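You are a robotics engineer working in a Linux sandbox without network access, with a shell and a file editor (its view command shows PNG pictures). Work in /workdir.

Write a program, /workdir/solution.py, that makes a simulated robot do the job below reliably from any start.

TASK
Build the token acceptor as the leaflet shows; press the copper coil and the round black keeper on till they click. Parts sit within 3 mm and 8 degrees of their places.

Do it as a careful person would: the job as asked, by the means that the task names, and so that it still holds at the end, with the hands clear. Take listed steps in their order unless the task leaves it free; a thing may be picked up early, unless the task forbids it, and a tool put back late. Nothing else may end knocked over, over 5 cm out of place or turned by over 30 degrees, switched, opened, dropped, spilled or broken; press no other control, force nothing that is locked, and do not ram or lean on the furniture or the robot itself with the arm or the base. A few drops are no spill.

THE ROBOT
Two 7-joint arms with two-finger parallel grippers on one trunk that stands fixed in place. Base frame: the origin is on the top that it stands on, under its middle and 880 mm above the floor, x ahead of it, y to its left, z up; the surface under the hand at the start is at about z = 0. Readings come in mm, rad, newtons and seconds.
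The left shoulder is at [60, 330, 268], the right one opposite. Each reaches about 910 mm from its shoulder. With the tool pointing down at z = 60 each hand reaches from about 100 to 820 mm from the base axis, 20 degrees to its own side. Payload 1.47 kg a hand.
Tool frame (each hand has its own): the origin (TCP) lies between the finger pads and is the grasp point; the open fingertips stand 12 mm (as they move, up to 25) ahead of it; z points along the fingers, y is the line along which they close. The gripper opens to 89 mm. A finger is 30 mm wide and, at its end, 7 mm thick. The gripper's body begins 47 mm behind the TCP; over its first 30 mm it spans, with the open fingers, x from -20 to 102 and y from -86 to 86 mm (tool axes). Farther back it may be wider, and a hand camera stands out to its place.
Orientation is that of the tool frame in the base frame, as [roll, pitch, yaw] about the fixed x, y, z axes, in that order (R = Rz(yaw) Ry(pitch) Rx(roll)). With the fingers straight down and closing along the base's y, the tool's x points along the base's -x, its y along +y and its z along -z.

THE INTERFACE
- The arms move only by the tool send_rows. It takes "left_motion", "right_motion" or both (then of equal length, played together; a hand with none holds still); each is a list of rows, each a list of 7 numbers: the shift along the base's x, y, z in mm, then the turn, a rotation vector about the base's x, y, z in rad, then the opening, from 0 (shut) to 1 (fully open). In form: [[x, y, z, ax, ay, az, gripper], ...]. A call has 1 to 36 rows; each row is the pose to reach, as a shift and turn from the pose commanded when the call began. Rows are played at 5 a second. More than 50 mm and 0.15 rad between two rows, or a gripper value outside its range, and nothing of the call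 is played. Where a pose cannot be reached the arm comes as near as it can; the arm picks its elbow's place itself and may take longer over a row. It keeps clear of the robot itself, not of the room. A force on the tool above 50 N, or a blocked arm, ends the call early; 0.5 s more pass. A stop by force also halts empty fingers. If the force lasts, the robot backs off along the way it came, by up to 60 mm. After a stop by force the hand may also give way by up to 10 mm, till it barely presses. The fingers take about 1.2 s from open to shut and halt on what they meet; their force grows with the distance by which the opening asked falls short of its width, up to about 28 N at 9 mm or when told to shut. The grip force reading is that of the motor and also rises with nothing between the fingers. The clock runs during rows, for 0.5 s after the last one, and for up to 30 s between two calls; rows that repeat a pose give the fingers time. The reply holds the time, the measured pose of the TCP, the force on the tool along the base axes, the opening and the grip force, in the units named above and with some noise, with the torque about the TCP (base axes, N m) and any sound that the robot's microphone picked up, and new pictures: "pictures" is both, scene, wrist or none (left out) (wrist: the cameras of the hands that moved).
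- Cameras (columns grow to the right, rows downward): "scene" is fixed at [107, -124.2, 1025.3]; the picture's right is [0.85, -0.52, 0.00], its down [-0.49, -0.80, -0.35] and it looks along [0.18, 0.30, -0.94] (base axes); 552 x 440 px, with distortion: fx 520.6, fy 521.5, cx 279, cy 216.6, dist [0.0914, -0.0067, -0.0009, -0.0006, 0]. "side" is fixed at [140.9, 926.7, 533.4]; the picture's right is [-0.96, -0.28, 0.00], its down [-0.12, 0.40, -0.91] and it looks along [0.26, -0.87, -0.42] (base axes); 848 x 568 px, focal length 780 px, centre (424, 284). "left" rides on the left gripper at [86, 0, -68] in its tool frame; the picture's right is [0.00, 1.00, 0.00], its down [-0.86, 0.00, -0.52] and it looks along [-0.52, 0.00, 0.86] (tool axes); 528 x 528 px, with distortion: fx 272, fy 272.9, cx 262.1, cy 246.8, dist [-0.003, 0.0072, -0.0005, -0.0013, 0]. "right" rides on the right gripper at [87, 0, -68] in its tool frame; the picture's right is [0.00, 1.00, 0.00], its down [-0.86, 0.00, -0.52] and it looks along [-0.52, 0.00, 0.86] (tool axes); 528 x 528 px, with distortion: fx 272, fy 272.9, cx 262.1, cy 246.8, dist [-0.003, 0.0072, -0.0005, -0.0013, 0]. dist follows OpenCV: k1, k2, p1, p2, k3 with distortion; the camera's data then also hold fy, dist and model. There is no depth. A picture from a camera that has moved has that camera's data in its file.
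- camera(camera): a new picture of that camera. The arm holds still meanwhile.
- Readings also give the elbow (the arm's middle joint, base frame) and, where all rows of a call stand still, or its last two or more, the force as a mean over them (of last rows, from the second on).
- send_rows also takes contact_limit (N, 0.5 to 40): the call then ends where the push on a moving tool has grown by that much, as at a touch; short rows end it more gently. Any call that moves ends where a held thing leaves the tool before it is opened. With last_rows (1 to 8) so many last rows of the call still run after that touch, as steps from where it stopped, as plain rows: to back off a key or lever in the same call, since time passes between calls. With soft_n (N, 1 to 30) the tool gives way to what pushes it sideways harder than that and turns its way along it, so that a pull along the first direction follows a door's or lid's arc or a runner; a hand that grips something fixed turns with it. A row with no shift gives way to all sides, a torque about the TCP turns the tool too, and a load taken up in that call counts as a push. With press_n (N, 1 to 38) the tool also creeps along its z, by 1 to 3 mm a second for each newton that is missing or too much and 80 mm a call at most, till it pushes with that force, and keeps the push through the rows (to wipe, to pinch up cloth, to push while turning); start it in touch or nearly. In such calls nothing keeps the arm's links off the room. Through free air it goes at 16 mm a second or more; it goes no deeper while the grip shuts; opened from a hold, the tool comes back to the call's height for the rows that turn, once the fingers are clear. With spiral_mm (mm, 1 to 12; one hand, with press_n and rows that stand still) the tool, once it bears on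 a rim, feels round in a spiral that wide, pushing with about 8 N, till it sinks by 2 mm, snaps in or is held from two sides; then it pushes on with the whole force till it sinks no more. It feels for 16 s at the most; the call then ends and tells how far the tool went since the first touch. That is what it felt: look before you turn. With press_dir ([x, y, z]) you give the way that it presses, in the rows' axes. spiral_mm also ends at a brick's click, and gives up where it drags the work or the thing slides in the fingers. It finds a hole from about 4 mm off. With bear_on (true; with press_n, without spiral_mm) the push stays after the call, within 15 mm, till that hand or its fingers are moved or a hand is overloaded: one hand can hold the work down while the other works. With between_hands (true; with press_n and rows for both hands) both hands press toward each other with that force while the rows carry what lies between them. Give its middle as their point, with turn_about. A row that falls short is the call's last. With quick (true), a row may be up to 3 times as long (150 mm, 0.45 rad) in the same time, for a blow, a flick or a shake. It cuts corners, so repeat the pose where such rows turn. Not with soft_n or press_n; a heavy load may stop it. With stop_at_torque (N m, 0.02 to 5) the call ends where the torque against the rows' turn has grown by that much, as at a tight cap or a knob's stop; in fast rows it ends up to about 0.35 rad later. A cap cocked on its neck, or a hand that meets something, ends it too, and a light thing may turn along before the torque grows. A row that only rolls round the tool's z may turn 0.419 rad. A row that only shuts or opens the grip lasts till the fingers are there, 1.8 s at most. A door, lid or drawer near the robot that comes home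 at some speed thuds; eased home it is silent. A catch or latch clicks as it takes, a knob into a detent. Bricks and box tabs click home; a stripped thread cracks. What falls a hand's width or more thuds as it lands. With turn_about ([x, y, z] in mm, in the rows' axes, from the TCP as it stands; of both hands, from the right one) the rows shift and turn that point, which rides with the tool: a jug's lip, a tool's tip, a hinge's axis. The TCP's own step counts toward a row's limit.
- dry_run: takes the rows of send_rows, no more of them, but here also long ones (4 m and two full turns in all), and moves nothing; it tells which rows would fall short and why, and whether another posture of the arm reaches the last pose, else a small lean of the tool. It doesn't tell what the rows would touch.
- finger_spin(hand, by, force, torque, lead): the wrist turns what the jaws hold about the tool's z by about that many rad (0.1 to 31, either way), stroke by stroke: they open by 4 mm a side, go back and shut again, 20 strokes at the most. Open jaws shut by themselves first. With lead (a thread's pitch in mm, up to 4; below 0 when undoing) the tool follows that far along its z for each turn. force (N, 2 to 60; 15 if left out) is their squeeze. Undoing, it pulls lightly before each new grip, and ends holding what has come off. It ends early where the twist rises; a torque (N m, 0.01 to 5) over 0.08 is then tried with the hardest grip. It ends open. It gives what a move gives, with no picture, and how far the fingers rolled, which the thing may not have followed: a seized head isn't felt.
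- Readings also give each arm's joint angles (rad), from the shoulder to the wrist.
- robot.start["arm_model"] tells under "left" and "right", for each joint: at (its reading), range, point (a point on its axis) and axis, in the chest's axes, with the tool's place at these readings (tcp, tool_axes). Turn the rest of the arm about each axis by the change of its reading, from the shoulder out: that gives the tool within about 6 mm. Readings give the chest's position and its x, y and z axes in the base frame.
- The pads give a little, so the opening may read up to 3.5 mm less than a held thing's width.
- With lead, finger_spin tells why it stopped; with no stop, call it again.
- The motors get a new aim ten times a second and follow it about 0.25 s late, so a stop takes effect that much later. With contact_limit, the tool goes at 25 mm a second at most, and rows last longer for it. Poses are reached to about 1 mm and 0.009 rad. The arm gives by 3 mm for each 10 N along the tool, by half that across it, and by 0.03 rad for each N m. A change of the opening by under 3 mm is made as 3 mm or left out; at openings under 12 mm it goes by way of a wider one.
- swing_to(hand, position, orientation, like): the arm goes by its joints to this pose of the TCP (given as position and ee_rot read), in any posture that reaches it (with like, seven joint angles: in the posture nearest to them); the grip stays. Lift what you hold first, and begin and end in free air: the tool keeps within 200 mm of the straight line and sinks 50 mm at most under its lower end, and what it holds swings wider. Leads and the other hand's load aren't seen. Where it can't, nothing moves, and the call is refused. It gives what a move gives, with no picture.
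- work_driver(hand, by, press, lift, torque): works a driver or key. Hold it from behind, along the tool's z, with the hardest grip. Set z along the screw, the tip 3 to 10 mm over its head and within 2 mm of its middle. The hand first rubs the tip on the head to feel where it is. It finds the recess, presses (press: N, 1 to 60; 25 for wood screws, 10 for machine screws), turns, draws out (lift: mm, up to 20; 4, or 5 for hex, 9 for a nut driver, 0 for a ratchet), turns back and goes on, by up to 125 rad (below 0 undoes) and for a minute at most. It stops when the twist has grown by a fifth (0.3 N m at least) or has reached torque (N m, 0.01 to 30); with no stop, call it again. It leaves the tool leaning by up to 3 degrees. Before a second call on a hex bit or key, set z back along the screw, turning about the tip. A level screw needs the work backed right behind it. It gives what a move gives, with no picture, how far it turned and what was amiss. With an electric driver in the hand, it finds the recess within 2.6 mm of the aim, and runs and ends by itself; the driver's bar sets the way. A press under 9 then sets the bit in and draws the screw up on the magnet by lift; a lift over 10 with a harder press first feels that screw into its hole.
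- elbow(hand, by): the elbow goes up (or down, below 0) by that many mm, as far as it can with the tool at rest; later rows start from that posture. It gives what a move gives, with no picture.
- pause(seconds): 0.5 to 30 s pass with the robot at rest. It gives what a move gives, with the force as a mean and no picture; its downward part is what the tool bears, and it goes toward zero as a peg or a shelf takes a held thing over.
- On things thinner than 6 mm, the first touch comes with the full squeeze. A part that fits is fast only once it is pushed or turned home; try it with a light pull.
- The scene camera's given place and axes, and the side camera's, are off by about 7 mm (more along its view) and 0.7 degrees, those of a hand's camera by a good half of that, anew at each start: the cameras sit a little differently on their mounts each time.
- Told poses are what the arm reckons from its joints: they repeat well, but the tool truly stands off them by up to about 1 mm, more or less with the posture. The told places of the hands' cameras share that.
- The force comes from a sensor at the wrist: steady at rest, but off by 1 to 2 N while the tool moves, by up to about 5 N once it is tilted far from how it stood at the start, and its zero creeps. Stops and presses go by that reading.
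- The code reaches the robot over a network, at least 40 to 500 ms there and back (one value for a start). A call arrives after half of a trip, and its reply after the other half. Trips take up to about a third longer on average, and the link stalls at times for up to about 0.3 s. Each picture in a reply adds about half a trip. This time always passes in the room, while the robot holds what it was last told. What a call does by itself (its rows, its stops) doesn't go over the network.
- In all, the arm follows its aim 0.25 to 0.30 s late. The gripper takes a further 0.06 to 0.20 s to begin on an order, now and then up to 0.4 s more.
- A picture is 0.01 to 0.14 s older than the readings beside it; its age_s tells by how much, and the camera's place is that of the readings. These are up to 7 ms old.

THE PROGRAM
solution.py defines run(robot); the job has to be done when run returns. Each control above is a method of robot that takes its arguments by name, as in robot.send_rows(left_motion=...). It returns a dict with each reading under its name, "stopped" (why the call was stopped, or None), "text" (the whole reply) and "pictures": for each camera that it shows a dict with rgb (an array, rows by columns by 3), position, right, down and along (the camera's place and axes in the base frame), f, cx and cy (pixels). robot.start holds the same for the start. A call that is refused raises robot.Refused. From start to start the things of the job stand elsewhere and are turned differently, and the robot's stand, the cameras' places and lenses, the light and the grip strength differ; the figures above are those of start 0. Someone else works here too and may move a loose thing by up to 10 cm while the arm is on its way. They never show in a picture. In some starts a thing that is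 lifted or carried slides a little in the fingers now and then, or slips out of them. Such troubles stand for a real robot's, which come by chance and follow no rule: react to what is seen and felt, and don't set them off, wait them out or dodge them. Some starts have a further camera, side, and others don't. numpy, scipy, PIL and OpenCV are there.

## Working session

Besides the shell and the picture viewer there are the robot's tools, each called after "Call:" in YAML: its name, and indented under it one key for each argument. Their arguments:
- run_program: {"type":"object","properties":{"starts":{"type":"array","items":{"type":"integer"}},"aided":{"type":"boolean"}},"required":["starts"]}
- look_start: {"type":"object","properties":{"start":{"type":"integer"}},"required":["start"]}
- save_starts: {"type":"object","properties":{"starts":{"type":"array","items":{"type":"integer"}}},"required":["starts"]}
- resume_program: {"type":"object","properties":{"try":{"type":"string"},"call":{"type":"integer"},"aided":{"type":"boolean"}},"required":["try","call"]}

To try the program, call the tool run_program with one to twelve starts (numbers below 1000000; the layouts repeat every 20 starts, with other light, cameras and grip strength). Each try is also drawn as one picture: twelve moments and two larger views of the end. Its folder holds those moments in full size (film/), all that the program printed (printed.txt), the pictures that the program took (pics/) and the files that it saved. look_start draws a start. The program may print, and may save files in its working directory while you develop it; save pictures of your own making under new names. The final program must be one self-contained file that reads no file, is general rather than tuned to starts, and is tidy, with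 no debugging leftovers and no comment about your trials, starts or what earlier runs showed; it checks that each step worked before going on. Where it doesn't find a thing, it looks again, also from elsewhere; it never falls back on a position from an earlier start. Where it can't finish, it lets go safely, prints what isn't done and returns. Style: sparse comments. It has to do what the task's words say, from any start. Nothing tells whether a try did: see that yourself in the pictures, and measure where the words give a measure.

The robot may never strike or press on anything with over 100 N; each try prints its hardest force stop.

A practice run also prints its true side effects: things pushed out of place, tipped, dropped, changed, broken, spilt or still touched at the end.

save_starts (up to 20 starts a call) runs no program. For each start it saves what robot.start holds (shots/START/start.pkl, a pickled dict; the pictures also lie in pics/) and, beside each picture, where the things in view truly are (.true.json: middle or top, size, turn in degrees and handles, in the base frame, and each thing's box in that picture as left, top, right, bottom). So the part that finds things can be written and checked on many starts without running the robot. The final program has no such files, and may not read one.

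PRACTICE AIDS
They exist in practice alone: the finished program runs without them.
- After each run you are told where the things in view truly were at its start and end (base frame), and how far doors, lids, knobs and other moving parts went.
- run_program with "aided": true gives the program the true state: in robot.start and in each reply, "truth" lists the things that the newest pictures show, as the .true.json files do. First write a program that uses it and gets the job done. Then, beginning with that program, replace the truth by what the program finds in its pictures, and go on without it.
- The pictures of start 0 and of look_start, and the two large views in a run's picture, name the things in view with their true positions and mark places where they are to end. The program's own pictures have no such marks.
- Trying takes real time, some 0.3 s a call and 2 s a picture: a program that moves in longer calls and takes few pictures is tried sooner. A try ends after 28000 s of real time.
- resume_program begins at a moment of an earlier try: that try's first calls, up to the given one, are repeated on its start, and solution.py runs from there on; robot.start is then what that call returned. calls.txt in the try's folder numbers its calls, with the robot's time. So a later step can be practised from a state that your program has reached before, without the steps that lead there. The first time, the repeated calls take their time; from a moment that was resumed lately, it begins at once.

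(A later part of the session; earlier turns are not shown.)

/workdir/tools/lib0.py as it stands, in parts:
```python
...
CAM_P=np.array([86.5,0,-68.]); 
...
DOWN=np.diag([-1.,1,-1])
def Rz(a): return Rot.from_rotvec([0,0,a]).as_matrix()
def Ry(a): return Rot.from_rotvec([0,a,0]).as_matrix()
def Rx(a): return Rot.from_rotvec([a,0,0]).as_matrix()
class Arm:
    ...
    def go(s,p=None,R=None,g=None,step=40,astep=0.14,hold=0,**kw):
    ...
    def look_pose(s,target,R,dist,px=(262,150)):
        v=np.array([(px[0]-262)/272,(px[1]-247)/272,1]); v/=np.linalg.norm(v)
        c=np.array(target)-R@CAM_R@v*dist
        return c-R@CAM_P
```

```bash
cd /workdir; ls runs/002_start0 runs/002_start0/*/; cat runs/002_start0/calls.txt; python3 -c "
import cv2,numpy as np,glob
fs=sorted(glob.glob('runs/002_start0/pics/*left.png'))
ims=[cv2.rotate(cv2.imread(f),cv2.ROTATE_180)[:,::1] for f in fs][-12:]
print(fs)
cv2.imwrite('out/a.png',np.vstack([np.hstack([i[200:] for i in ims[r*4:r*4+4]]) for r in range(3)]))
"
```

```text
runs/002_start0:
calls.txt
film
film.png
pics
printed.txt
solution.py

runs/002_start0/film/:
00_0s.png
01_0s.png
02_7s.png
03_7s.png
04_7s.png
05_13s.png
06_13s.png
07_20s.png
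08_20s.png
09_20s.png
10_24s.png
11_24s.png

runs/002_start0/pics/:
000_left.json
000_left.png
000_right.json
000_right.png
000_scene.json
000_scene.png
000_side.json
000_side.png
003_left.json
003_left.png
004_left.json
004_left.png
006_left.json
006_left.png
007_left.json
007_left.png
008_left.json
008_left.png
009_left.json
009_left.png
011_left.json
011_left.png
012_left.json
012_left.png
013_left.json
013_left.png
014_left.json
014_left.png
016_left.json
016_left.png
017_left.json
017_left.png
018_left.json
018_left.png
1 2.4 s send_rows
2 4.5 s send_rows
3 4.6 s camera
4 7.1 s send_rows
5 8.4 s send_rows
6 9.7 s send_rows
7 11.0 s send_rows
8 13.3 s send_rows
9 14.6 s send_rows
10 15.9 s send_rows
11 17.2 s send_rows
12 19.7 s send_rows
13 21.0 s send_rows
14 22.2 s send_rows
15 23.6 s send_rows
['runs/002_start0/pics/000_left.png', 'runs/002_start0/pics/003_left.png', 'runs/002_start0/pics/004_left.png', 'runs/002_start0/pics/006_left.png', 'runs/002_start0/pics/007_left.png', 'runs/002_start0/pics/008_left.png', 'runs/002_start0/pics/009_left.png', 'runs/002_start0/pics/011_left.png', 'runs/002_start0/pics/012_left.png', 'runs/002_start0/pics/013_left.png', 'runs/002_start0/pics/014_left.png', 'runs/002_start0/pics/016_left.png', 'runs/002_start0/pics/017_left.png', 'runs/002_start0/pics/018_left.png']
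```

View /workdir/out/a.png

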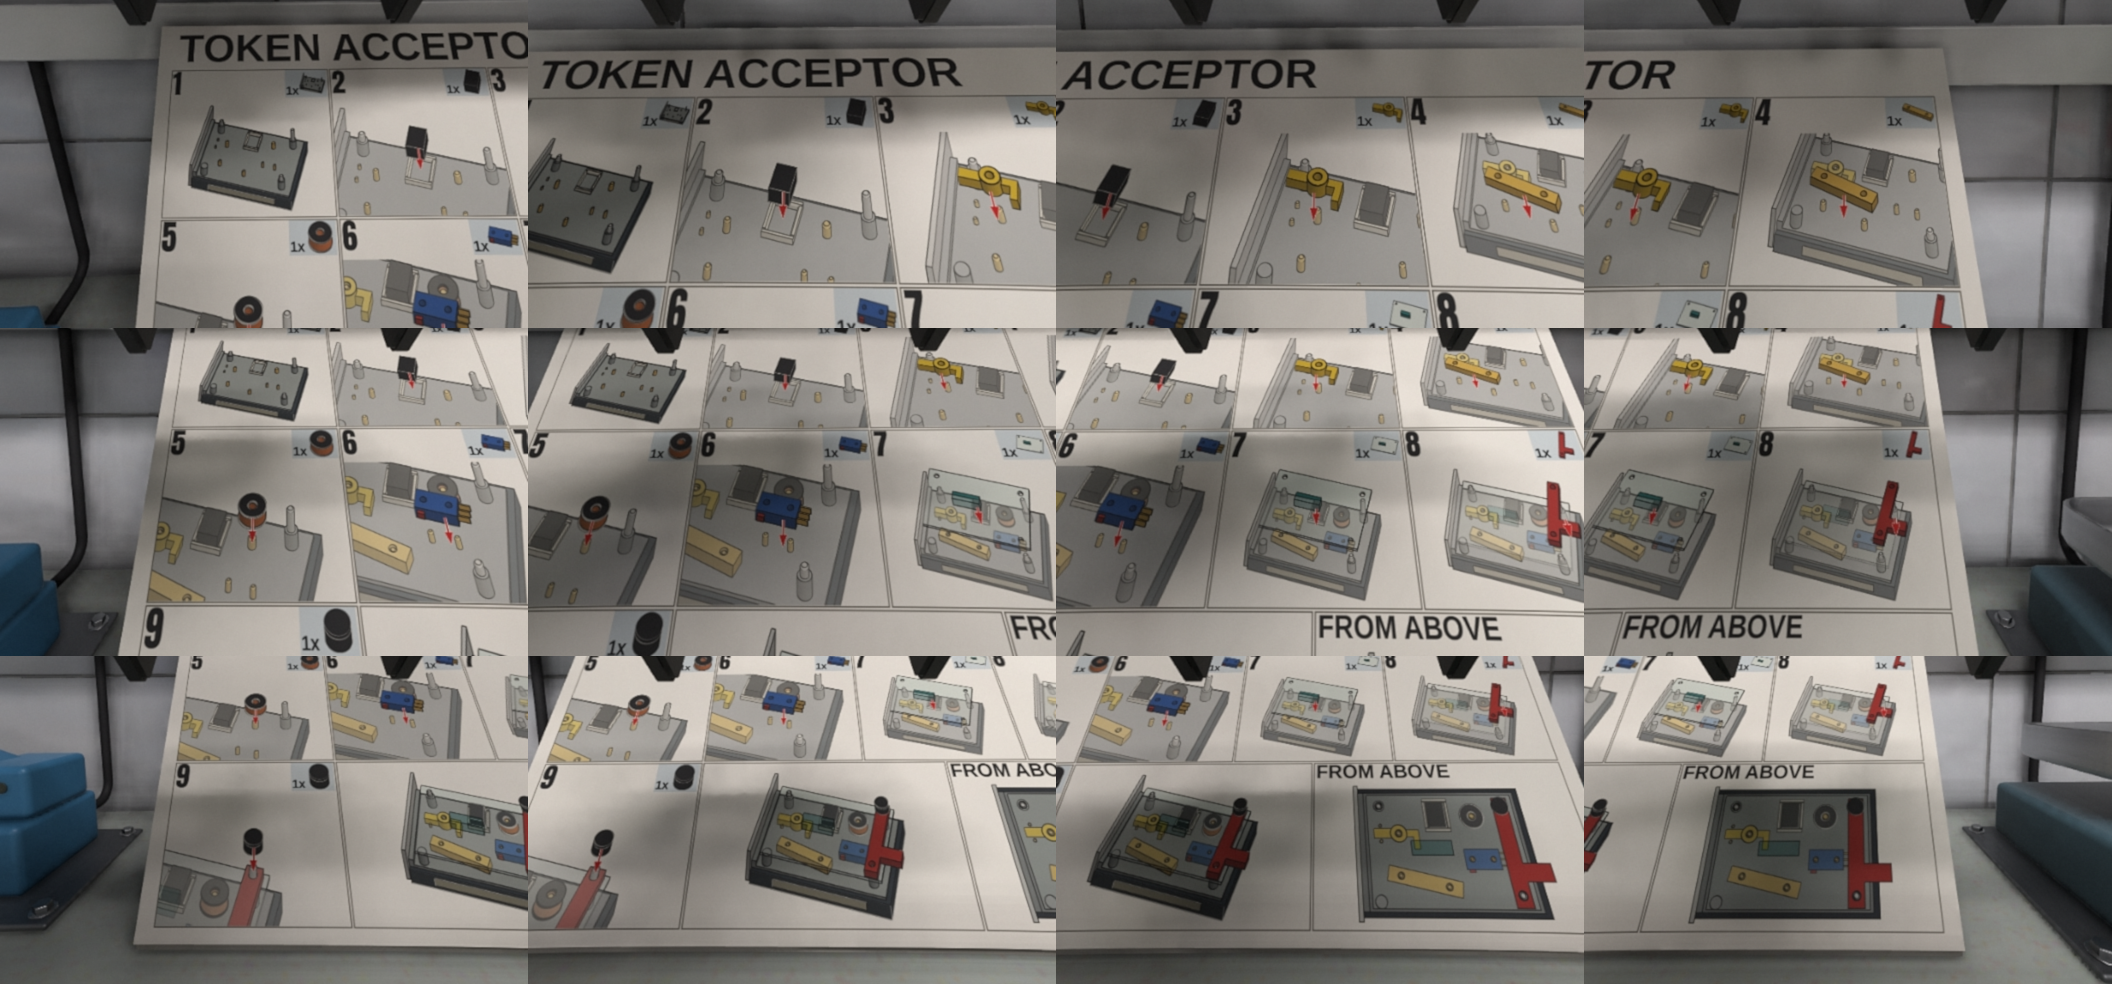

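View /workdir/runs/002_start0/film.png

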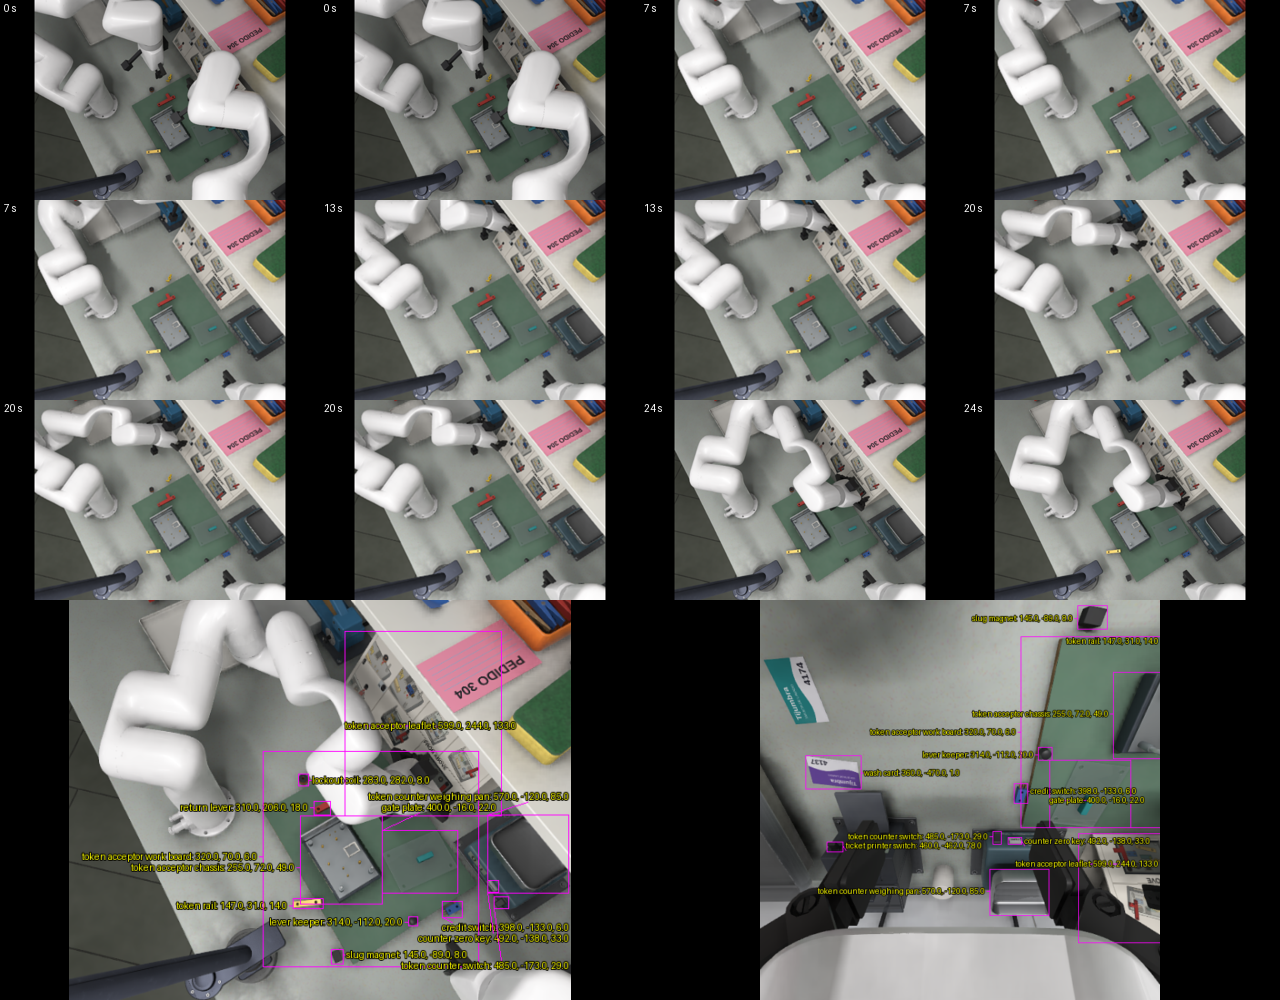

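```bash
cd /workdir; cat tools/lib0.py > solution.py; cat >> solution.py <<'E'
def run(robot):
    L=Arm(robot,'left'); Rr=Arm(robot,'right')
    r=Rr.go([280,-300,250])
    R=Ry(-np.radians(52))@DOWN
    L.go([400,240,230],R,g=1)
    for v,ys in ((0.735,(295,197,100)),(0.48,(100,197,295,392)),(0.19,(392,290,255,150,115))):
        for y in ys:
            tgt=np.array([503+192*v,y,265*v])
            p=L.look_pose(tgt,R,112,(262,140))
            L.go(p,R,pictures='wrist',step=25,hold=2)
    L.go([420,200,230],R)
    L.go([330,200,200],DOWN)
    # chassis views
    for yaw in (0,-60,-120,60,120):
        R=Rz(np.radians(yaw))@DOWN
        for tgt in ([255,110,50],[255,35,50]):
            p=L.look_pose(tgt,R,150,(262,150)); 
            p[2]=max(p[2],115)
            L.go(p,R,pictures='wrist',hold=2)
    L.go([330,200,200],DOWN)
E
python3 -c "
import sys; sys.path.insert(0,'tools')
from lib0 import *
R=Ry(-np.radians(52))@DOWN
for v in (0.735,0.45,0.18):
    tgt=np.array([503+192*v,240,265*v])
    p=Arm.look_pose(None,tgt,R,112,(262,140)); print(tgt,p, p+R@CAM_P, 'clear',np.dot(p+R[:,2]*12-[503,240,0],[-0.81,0,0.587]), 'wrist',p-R[:,2]*247)
print(Arm.look_pose(None,[255,110,50],DOWN,150,(262,150)))
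"
```

```text
[644.12  240.    194.775] [652.36310767 240.         274.19379172] [545.52365881 240.         247.89584185] clear 27.97145457099202 wrist [457.72445153 240.         426.26217612]
[589.4  240.   119.25] [597.64310767 240.         198.66879172] [490.80365881 240.         172.37084185] clear 27.961479570991884 wrist [403.00445153 240.         350.73717612]
[537.56 240.    47.7 ] [545.80310767 240.         127.11879172] [438.96365881 240.         100.82084185] clear 27.952029570991936 wrist [351.16445153 240.         279.18717612]
[311.51339731 110.         128.96639679]
```

Call:
run_program:
  starts: [0]

```text
start 0: the program ran to its end; ended at 53 s after 27 calls; force stops 0; side effects: none; picture: runs/003_start0/film.png
truly, at the start (base frame, mm): token rail middle [147.0, 31.0, 14.0], turned 153.0 degrees; slug magnet middle [145.0, -89.0, 8.0], turned -8.0 degrees; weighing rocker middle [386.0, 292.0, 7.0], turned -138.0 degrees; credit switch middle [398.0, -133.0, 6.0], turned 176.0 degrees; gate plate middle [400.0, -16.0, 22.0], turned 173.0 degrees; return lever middle [310.0, 206.0, 18.0], turned 88.0 degrees; lockout coil middle [283.0, 282.0, 8.0], turned -131.0 degrees; lever keeper middle [314.0, -112.0, 20.0], turned 55.0 degrees; order card middle [445.0, 90.0, 541.0], turned -180.0 degrees; sponge middle [467.0, -18.0, 556.0]; token acceptor chassis middle [255.0, 72.0, 49.0], turned -90.0 degrees; clothes peg jaw middle [526.0, 119.0, 549.0], turned to -0.0 degrees (shut 0.0, open 16.0); clothes peg middle [534.0, 115.0, 549.0], turned -88.0 degrees; token acceptor work board middle [320.0, 70.0, 6.0], turned -90.0 degrees; clothes peg jaw middle [551.0, 120.0, 549.0], turned to -0.0 degrees (shut 0.0,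 open 16.0); clothes peg middle [558.0, 116.0, 549.0], turned -93.0 degrees
truly, at the end (base frame, mm): token rail middle [147.0, 31.0, 14.0], turned 153.0 degrees; slug magnet middle [145.0, -89.0, 8.0], turned -8.0 degrees; weighing rocker middle [386.0, 292.0, 7.0], turned -138.0 degrees; credit switch middle [398.0, -133.0, 6.0], turned 176.0 degrees; gate plate middle [400.0, -16.0, 22.0], turned 173.0 degrees; return lever middle [310.0, 206.0, 18.0], turned 88.0 degrees; lockout coil middle [283.0, 282.0, 8.0], turned -131.0 degrees; lever keeper middle [314.0, -112.0, 20.0], turned 55.0 degrees; token acceptor chassis middle [255.0, 72.0, 49.0], turned -90.0 degrees; token acceptor work board middle [320.0, 70.0, 6.0], turned -90.0 degrees; token acceptor leaflet middle [599.0, 244.0, 133.0], turned -91.0 degrees; print key middle [502.0, -420.0, 98.0], slid to -0.0 (shut 0.0, open 3.0); wash card middle [230.0, -480.0, 1.0], turned -175.0 degrees; wash card middle [360.0, -470.0, 1.0], turned -98.0 degrees; token counter switch middle [485.0, -173.0, 29.0], turned to -0.0 degrees (shut 0.0, open 40.0); counter zero key middle [492.0, -138.0, 33.0], slid to -0.0 (shut 0.0, open 3.0)
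truly, parts that move: clothes peg jaw turns from 0 (shut) to 16 (open) degrees: -0 at the start, -0 to -0 on the way, -0 at the end; clothes peg jaw turns from 0 (shut) to 16 (open) degrees: -0 at the start, -0 to -0 on the way, -0 at the end; print key slides from 0 (shut) to 3 (open) mm: -0 at the start, -0 to -0 on the way, -0 at the end; token counter switch turns from 0 (shut) to 40 (open) degrees: -0 at the start, -0 to -0 on the way, -0 at the end; counter zero key slides from 0 (shut) to 3 (open) mm: -0 at the start, -0 to -0 on the way, -0 at the end; clothes peg jaw turns from 0 (shut) to 16 (open) degrees: -0 at the start, -0 to -0 on the way, -0 at the end; sealer time dial turns from 0 (shut) to 180 (open) degrees: 0 at the start, 0 to 0 on the way, 0 at the end; token counter weighing pan slides from -2 (shut) to 24 (open) mm: 0 at the start, 0 to 0 on the way, 0 at the end
stopped stopped in row 10 (left hand): the arm was blocked; the commanded pose is now the measured one
stopped stopped in row 2 (left hand): the arm was blocked; the commanded pose is now the measured one
stopped stopped in row 2 (left hand): the arm was blocked (forearm on something outside); the commanded pose is now the measured one
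stopped stopped in row 2 (left hand): the arm was blocked (forearm on something outside); the commanded pose is now the measured one
stopped stopped in row 2 (left hand): the arm was blocked (forearm on something outside); the commanded pose is now the measured one
stopped stopped in row 2 (left hand): the arm was blocked; the commanded pose is now the measured one
stopped stopped in row 2 (left hand): the arm was blocked (forearm on something outside); the commanded pose is now the measured one
stopped stopped in row 2 (left hand): the arm was blocked (forearm on something outside); the commanded pose is now the measured one
stopped stopped in row 2 (left hand): the arm was blocked (forearm on something outside); the commanded pose is now the measured one
pos err [ 3.85669865 -6.95796228 -0.16639679]
pos err [ 3.55669865 -6.55796228  0.43360321]
pos err [ 3.34330135 -6.64203772  0.23360321]
pos err [ 3.24330135 -6.74203772  0.63360321]
pos err [ 3.85669865 -6.44203772  0.23360321]
pos err [ 3.95669865 -6.84203772  0.33360321]
pos err [ 4.  -6.6  0.2]
```

```bash
cd /workdir; python3 -c "
import cv2,numpy as np,glob
fs=sorted(glob.glob('runs/003_start0/pics/*left.png'))[1:]
print(len(fs))
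ims=[cv2.rotate(cv2.imread(f),cv2.ROTATE_180)[:,::1] for f in fs][:12]
cv2.imwrite('out/a.png',np.vstack([np.hstack([i[200:] for i in ims[r*4:r*4+4]]) for r in range(3)]))
ims=[cv2.imread(f) for f in fs][12:22]
cv2.imwrite('out/b.png',np.vstack([np.hstack([i[:400] for i in ims[r*4:r*4+4]]) for r in range(2)]))
"
```

```text
22
```

View /workdir/out/a.png

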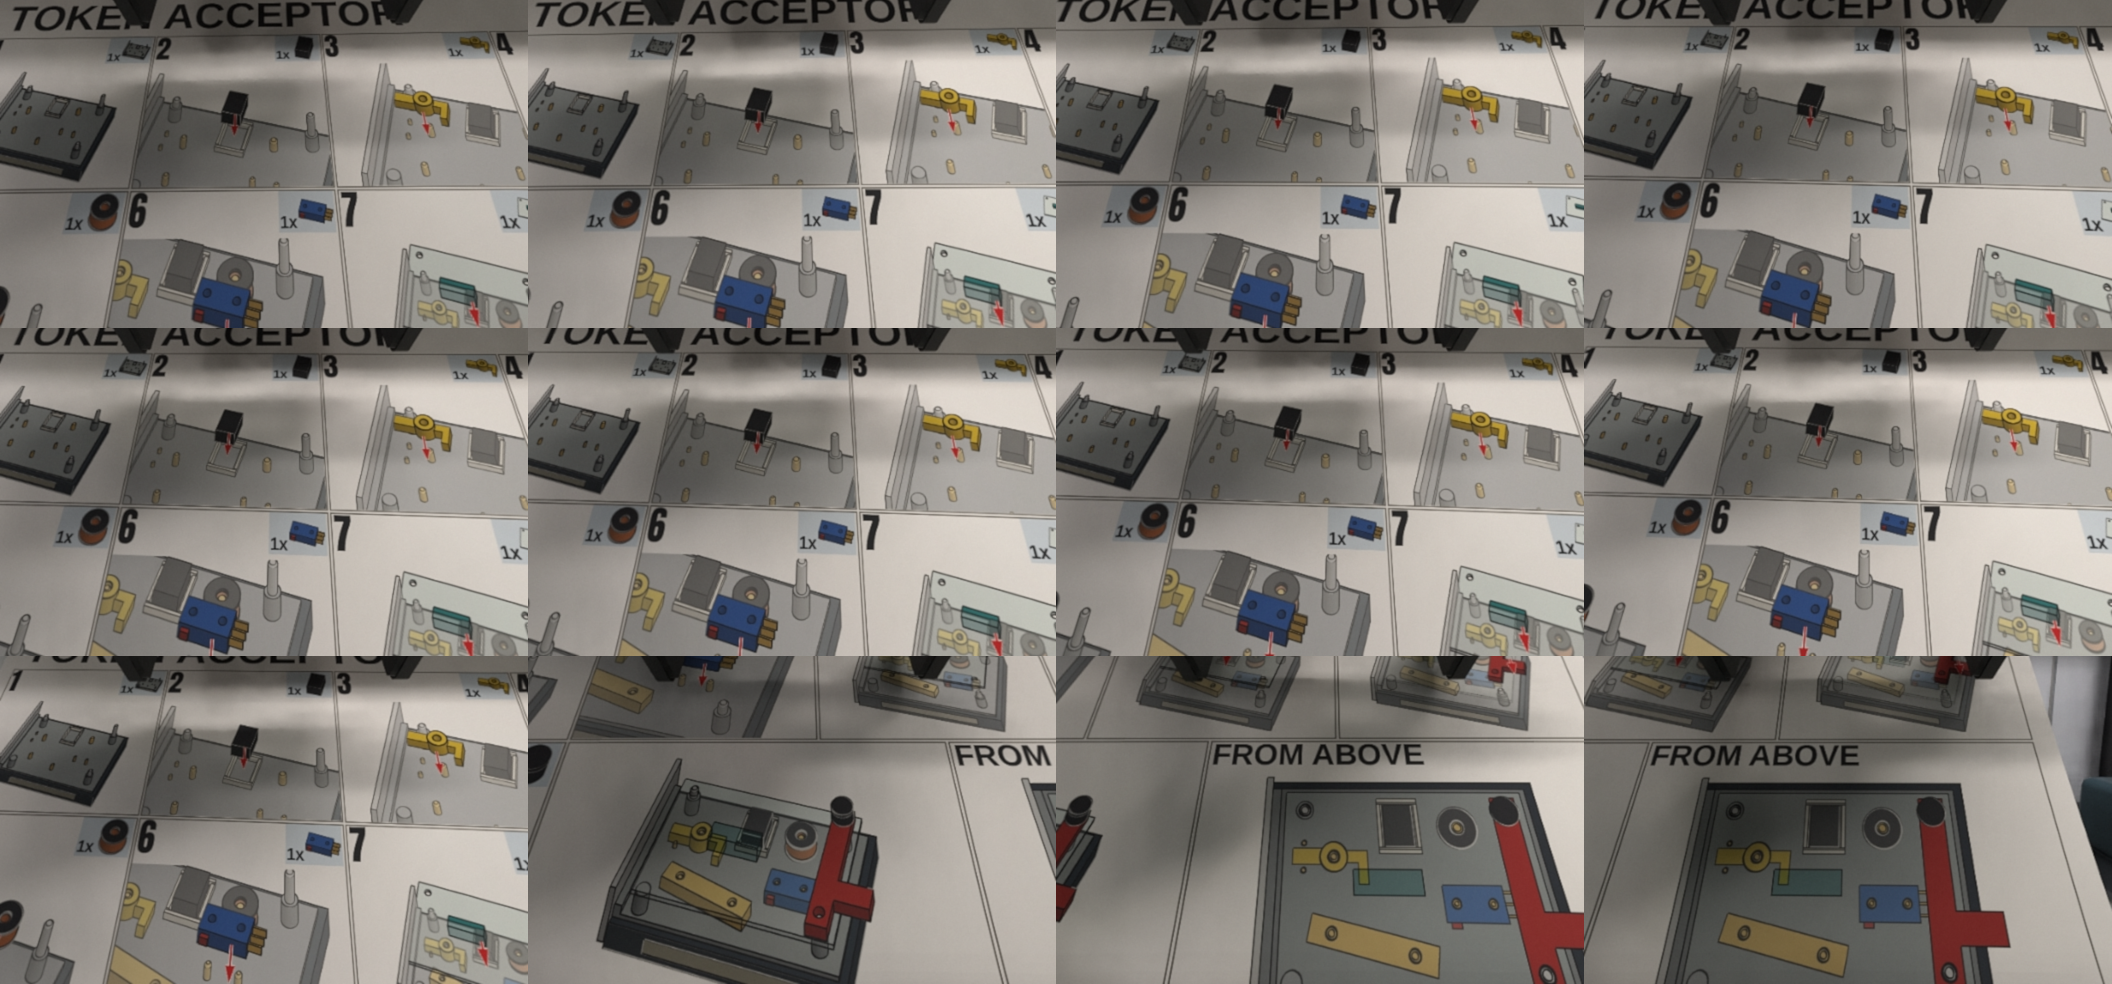

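View /workdir/out/b.png

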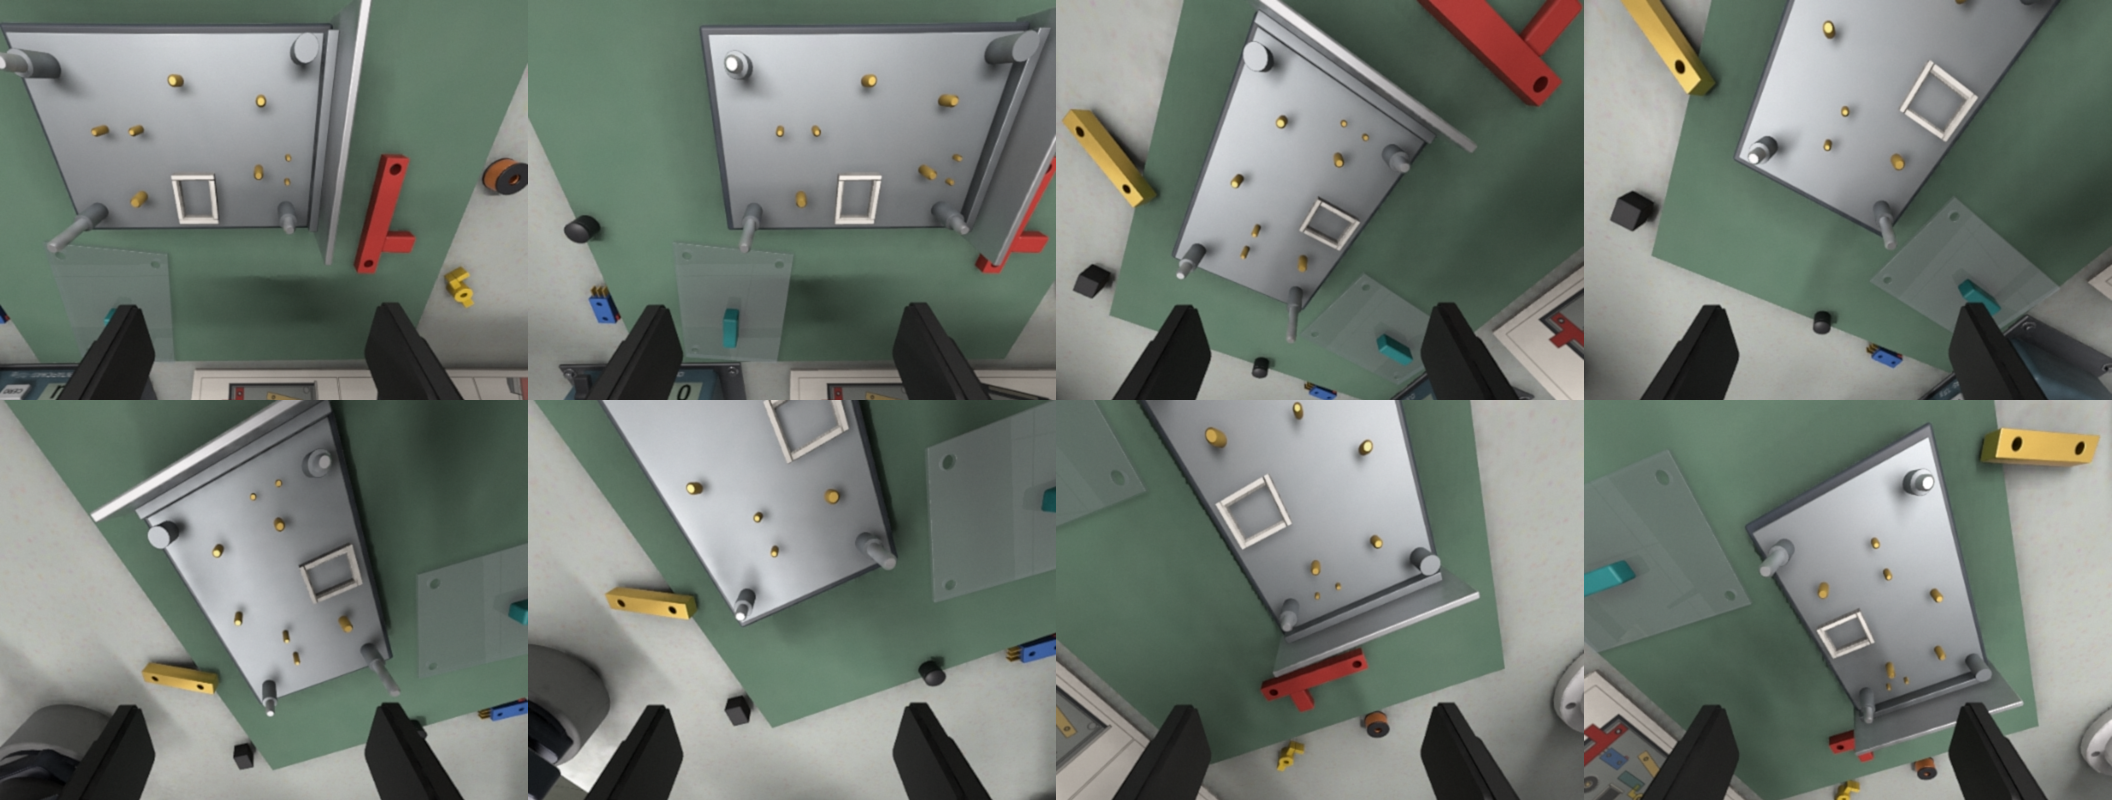

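```bash
cd /workdir; cat > tools/cam.py <<'E'
import numpy as np, cv2, json, glob
def load(f):
    f=f.replace('.png','').replace('.json','')
    d=json.load(open(f+'.json')); d['rgb']=cv2.imread(f+'.png')[:,:,::-1].copy()
    return d
def KRt(d):
    R=np.array([d['right'],d['down'],d['along']],float); u,_,v=np.linalg.svd(R); R=u@v
    K=np.array([[d['f'],0,d['cx']],[0,d.get('fy',d['f']),d['cy']],[0,0,1.]])
    return K,R,np.array(d['position'],float),np.array(d.get('dist',[0]*5),float)
def proj(d,P):
    K,R,t,D=KRt(d); P=np.asarray(P,float); q=(P-t)@R.T
    x=q[...,0]/q[...,2]; y=q[...,1]/q[...,2]; r2=x*x+y*y
    k=1+D[0]*r2+D[1]*r2**2+D[4]*r2**3
    xd=x*k+2*D[2]*x*y+D[3]*(r2+2*x*x); yd=y*k+D[2]*(r2+2*y*y)+2*D[3]*x*y
    return np.stack([K[0,0]*xd+K[0,2],K[1,1]*yd+K[1,2]],-1)
def ray(d,uv):
    K,R,t,D=KRt(d); n=cv2.undistortPoints(np.array(uv,float).reshape(-1,1,2),K,D).reshape(-1,2)
    v=np.c_[n,np.ones(len(n))]@R; return t,v/np.linalg.norm(v,axis=1,keepdims=True)
def onz(d,uv,z):
    t,v=ray(d,uv); return t+v*((z-t[2])/v[:,2])[:,None]
def rect(d,o,ex,ey,w,h,s):
    u,v=np.meshgrid(np.arange(int(w*s))/s,np.arange(int(h*s))/s)
    P=np.array(o,float)+u[...,None]*np.array(ex,float)+v[...,None]*np.array(ey,float)
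    uv=proj(d,P).astype(np.float32)
    return cv2.remap(d['rgb'],uv[...,0],uv[...,1],cv2.INTER_CUBIC)
def save(f,rgb): cv2.imwrite(f,np.ascontiguousarray(rgb[:,:,::-1]))
E
python3 -c "
import sys; sys.path.insert(0,'tools')
from cam import *
fs=sorted(glob.glob('runs/003_start0/pics/*left.png'))[1:]
ey=-np.array([192,0,265.]); ey/=np.linalg.norm(ey)
o=np.array([505,200,0])-ey*125
a=rect(load(fs[11]),o,[0,-1,0],ey,160,110,6)
o=np.array([505,330,0])-ey*125
b=rect(load(fs[9]),o,[0,-1,0],ey,160,110,6)
im=np.hstack([b,a]); im=(255*(im/255.)**0.7).astype(np.uint8)
save('out/a.png',im)
"
```

```text
(no output)
```

View /workdir/out/a.png

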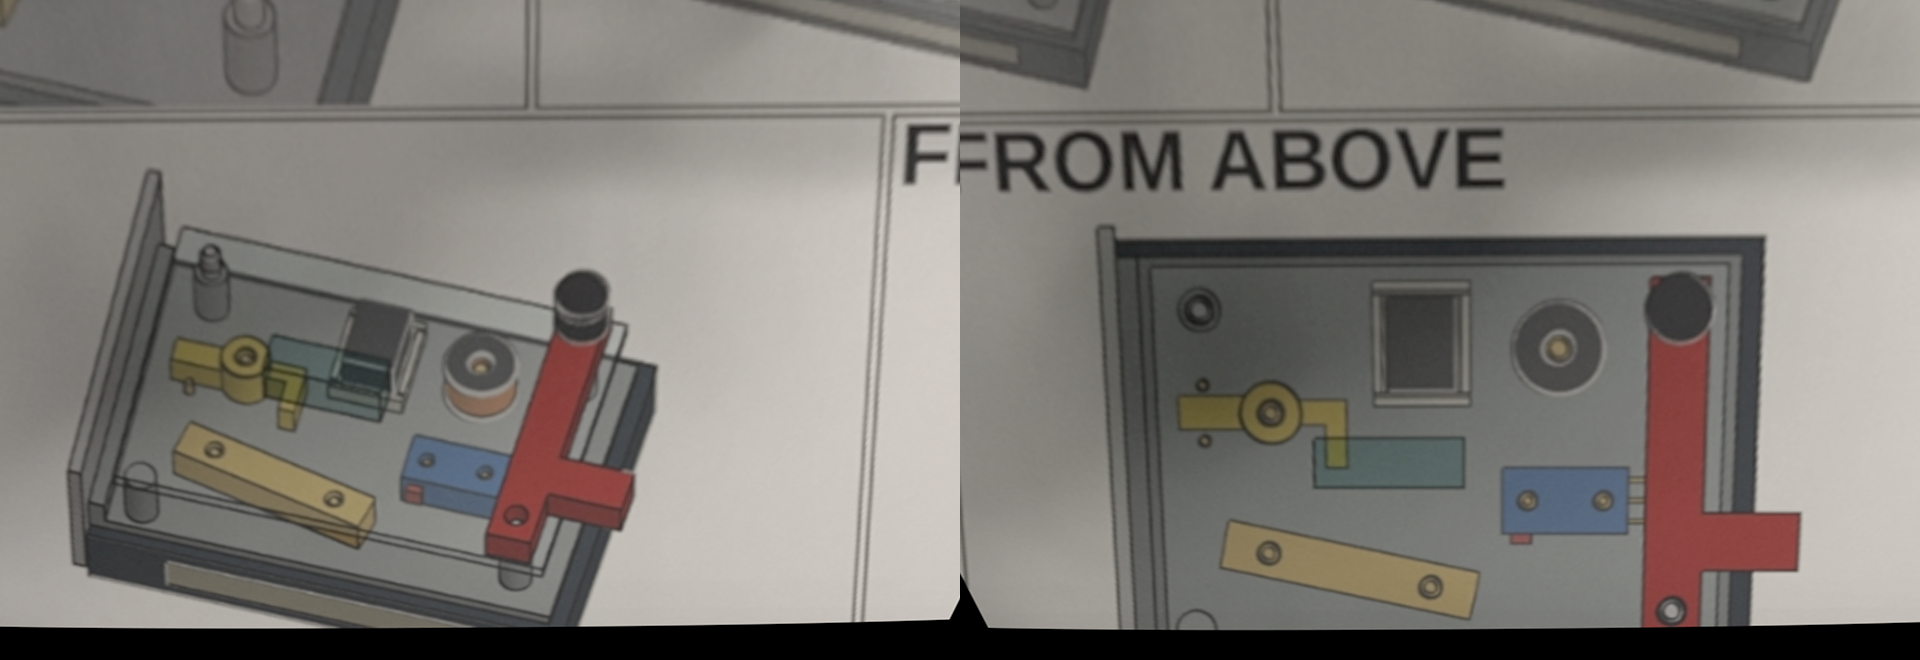

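```bash
cd /workdir; python3 -c "
import cv2,numpy as np
ims=[cv2.resize(cv2.imread(f'shots/{s}/pics/000_side.png'),(636,426),interpolation=cv2.INTER_AREA) for s in (1,2,3,4,5,7,8,11,14)]
cv2.imwrite('out/a.png',np.vstack([np.hstack(ims[r*3:r*3+3]) for r in range(3)]))
import json
for s in range(20):
    d=json.load(open(f'shots/{s}/pics/000_scene.json')); e=json.load(open(f'shots/{s}/pics/000_side.json')); l=json.load(open(f'shots/{s}/pics/000_left.json')); print(s,d['position'],d['f'],e['position'],l['f'],l['cx'],l['cy'],l['dist'])
"
```

```text
0 [107.0, -124.2, 1025.3] 520.6 [140.9, 926.7, 533.4] 272.0 262.1 246.8 [-0.003, 0.0072, -0.0005, -0.0013, 0]
1 [351.8, -6.9, 1038.9] 585.9 [-125.4, 1106.3, 397.0] 272.0 262.1 246.8 [-0.003, 0.0072, -0.0005, -0.0013, 0]
2 [-106.2, 9.9, 1011.2] 585.9 [64.2, -860.1, 450.6] 272.0 262.1 246.8 [-0.003, 0.0072, -0.0005, -0.0013, 0]
3 [-26.6, 67.4, 988.3] 585.9 [-363.0, -1391.6, 777.9] 272.0 262.1 246.8 [-0.003, 0.0072, -0.0005, -0.0013, 0]
4 [-49.9, -116.7, 1031.4] 536.3 [-578.7, -1894.6, 879.8] 272.0 262.1 246.8 [-0.003, 0.0072, -0.0005, -0.0013, 0]
5 [0.2, -45.1, 1048.6] 474.3 [316.2, 769.5, 543.3] 272.0 262.1 246.8 [-0.003, 0.0072, -0.0005, -0.0013, 0]
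6 [-94.1, -7.0, 780.4] 226.3 [243.8, 913.8, 323.7] 272.0 262.1 246.8 [-0.003, 0.0072, -0.0005, -0.0013, 0]
7 [-15.9, 98.3, 1026.8] 491.8 [370.9, 902.0, 383.1] 272.0 262.1 246.8 [-0.003, 0.0072, -0.0005, -0.0013, 0]
8 [-92.5, 36.6, 1023.3] 585.9 [456.9, -830.4, 342.4] 272.0 262.1 246.8 [-0.003, 0.0072, -0.0005, -0.0013, 0]
9 [81.8, 214.6, 1046.4] 585.9 [-623.9, -1821.0, 702.1] 272.0 262.1 246.8 [-0.003, 0.0072, -0.0005, -0.0013, 0]
10 [77.9, 10.3, 1040.7] 514.6 [30.6, 952.5, 364.8] 272.0 262.1 246.8 [-0.003, 0.0072, -0.0005, -0.0013, 0]
11 [-190.2, 323.7, 874.2] 585.9 [29.4, -872.3, 396.2] 272.0 262.1 246.8 [-0.003, 0.0072, -0.0005, -0.0013, 0]
12 [-70.8, 122.1, 986.1] 523.3 [340.9, 763.0, 478.9] 272.0 262.1 246.8 [-0.003, 0.0072, -0.0005, -0.0013, 0]
13 [79.1, -238.4, 998.0] 507.4 [512.4, 744.3, 358.4] 272.0 262.1 246.8 [-0.003, 0.0072, -0.0005, -0.0013, 0]
14 [-95.4, -10.5, 779.7] 266.9 [233.5, -848.4, 505.0] 272.0 262.1 246.8 [-0.003, 0.0072, -0.0005, -0.0013, 0]
15 [5.6, 63.3, 1011.7] 548.2 [51.5, 993.6, 451.8] 272.0 262.1 246.8 [-0.003, 0.0072, -0.0005, -0.0013, 0]
16 [-58.1, -97.6, 980.1] 585.9 [-143.7, -1042.6, 671.6] 272.0 262.1 246.8 [-0.003, 0.0072, -0.0005, -0.0013, 0]
17 [23.0, 83.3, 1023.8] 585.9 [129.6, 808.7, 466.0] 272.0 262.1 246.8 [-0.003, 0.0072, -0.0005, -0.0013, 0]
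18 [-94.6, 1.1, 779.7] 203.1 [279.5, 817.8, 344.0] 272.0 262.1 246.8 [-0.003, 0.0072, -0.0005, -0.0013, 0]
19 [-94.7, -4.9, 779.6] 269.9 [243.9, 798.1, 450.2] 272.0 262.1 246.8 [-0.003, 0.0072, -0.0005, -0.0013, 0]
```

View /workdir/out/a.png

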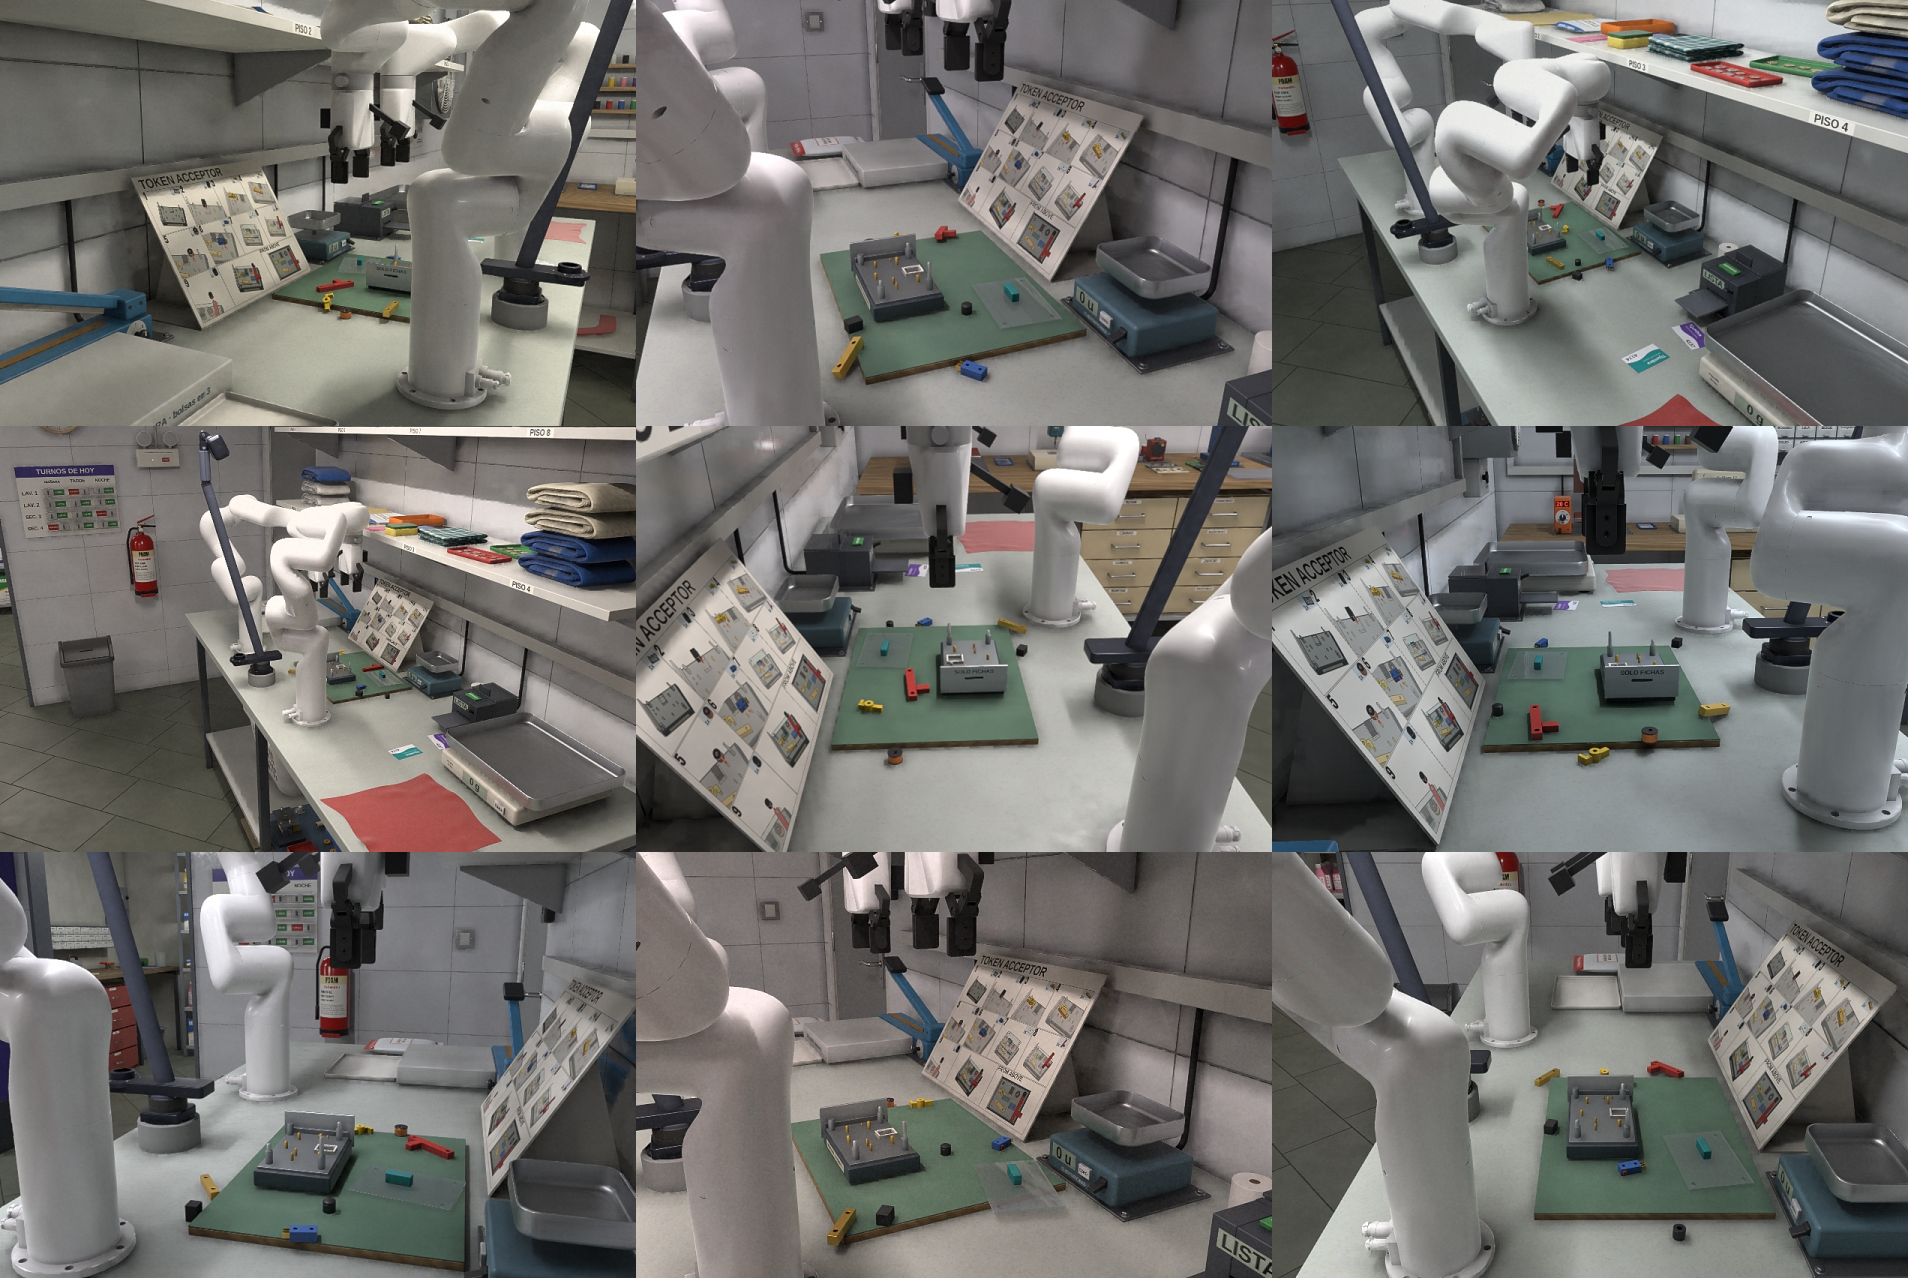

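```bash
cd /workdir; cat tools/lib0.py > solution.py; cat >> solution.py <<'E'
import os
NAMES=["token rail","slug magnet","weighing rocker","credit switch","gate plate","return lever","lockout coil","lever keeper"]
def run(robot):
    print(os.getcwd(), os.path.exists('/workdir/tools'), os.cpu_count())
    T={t['name']:t for t in robot.start['truth']}
    ch=np.array(T['token acceptor chassis']['centre'])
    A={'left':Arm(robot,'left'),'right':Arm(robot,'right')}
    home={'left':[300,330,200],'right':[300,-330,200]}
    for h in A: A[h].go(home[h],DOWN)
    def clear(p,R):
        pts=np.array([[x,y,z] for x in (-15,15) for y in (-55,-44,44,55) for z in (12,)]+[[x,y,-20] for x in (-15,15) for y in (-75,75)]+[[x,y,-47] for x in (-20,40,102) for y in (-86,0,86)])@R.T+p
        q=np.abs(pts[:,:2]-ch[:2])-[55+12,77+12]
        if np.any((q.max(1)<0)&(pts[:,2]<95)): return False
        if np.any(pts[:,0]-pts[:,2]*0.0>465+0*pts[:,2]): return False
        if np.any(np.hypot(pts[:,0],pts[:,1])<85): return False
        return True
    for h in A:
        a=A[h]; sg=1 if h=='left' else -1
        for yaw in (0,-80,80):
            R=Rz(np.radians(yaw))@DOWN
            a.go(ch*[1,1,0]-R@[55,0,0]+[0,0,125],R,pictures='wrist',hold=2)
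        for tilt in (-25,):
            R=Ry(np.radians(tilt))@DOWN
            a.go(ch*[1,1,0]+[50,0,150],R,pictures='wrist',hold=2)
            R=Rx(np.radians(tilt*sg))@DOWN
            a.go(ch*[1,1,0]+[40,0,160],R,pictures='wrist',hold=2)
        for n in NAMES:
            if n not in T: print('missing',n); continue
            c=np.array(T[n]['centre'])
            if (c[1]>ch[1]*0.5)!=(h=='left'): continue
            for yaw in (0,60,120,-60,-120):
                R=Rz(np.radians(yaw))@DOWN
                for z in (55,80,110):
                    p=c*[1,1,0]-R@[45,0,0]+[0,0,z]
                    if clear(p,R): break
                else: continue
                a.go([*a.p[:2],125]); a.go([*p[:2],125],R)
                r=a.go(p,R,pictures='wrist',hold=2)
                print('VIEW',n,h,yaw,r['t'],np.round(np.array(r[h+'_position'])-p,1))
        a.go([*a.p[:2],160]); a.go(home[h],DOWN)
E
```

```text
(no output)
```

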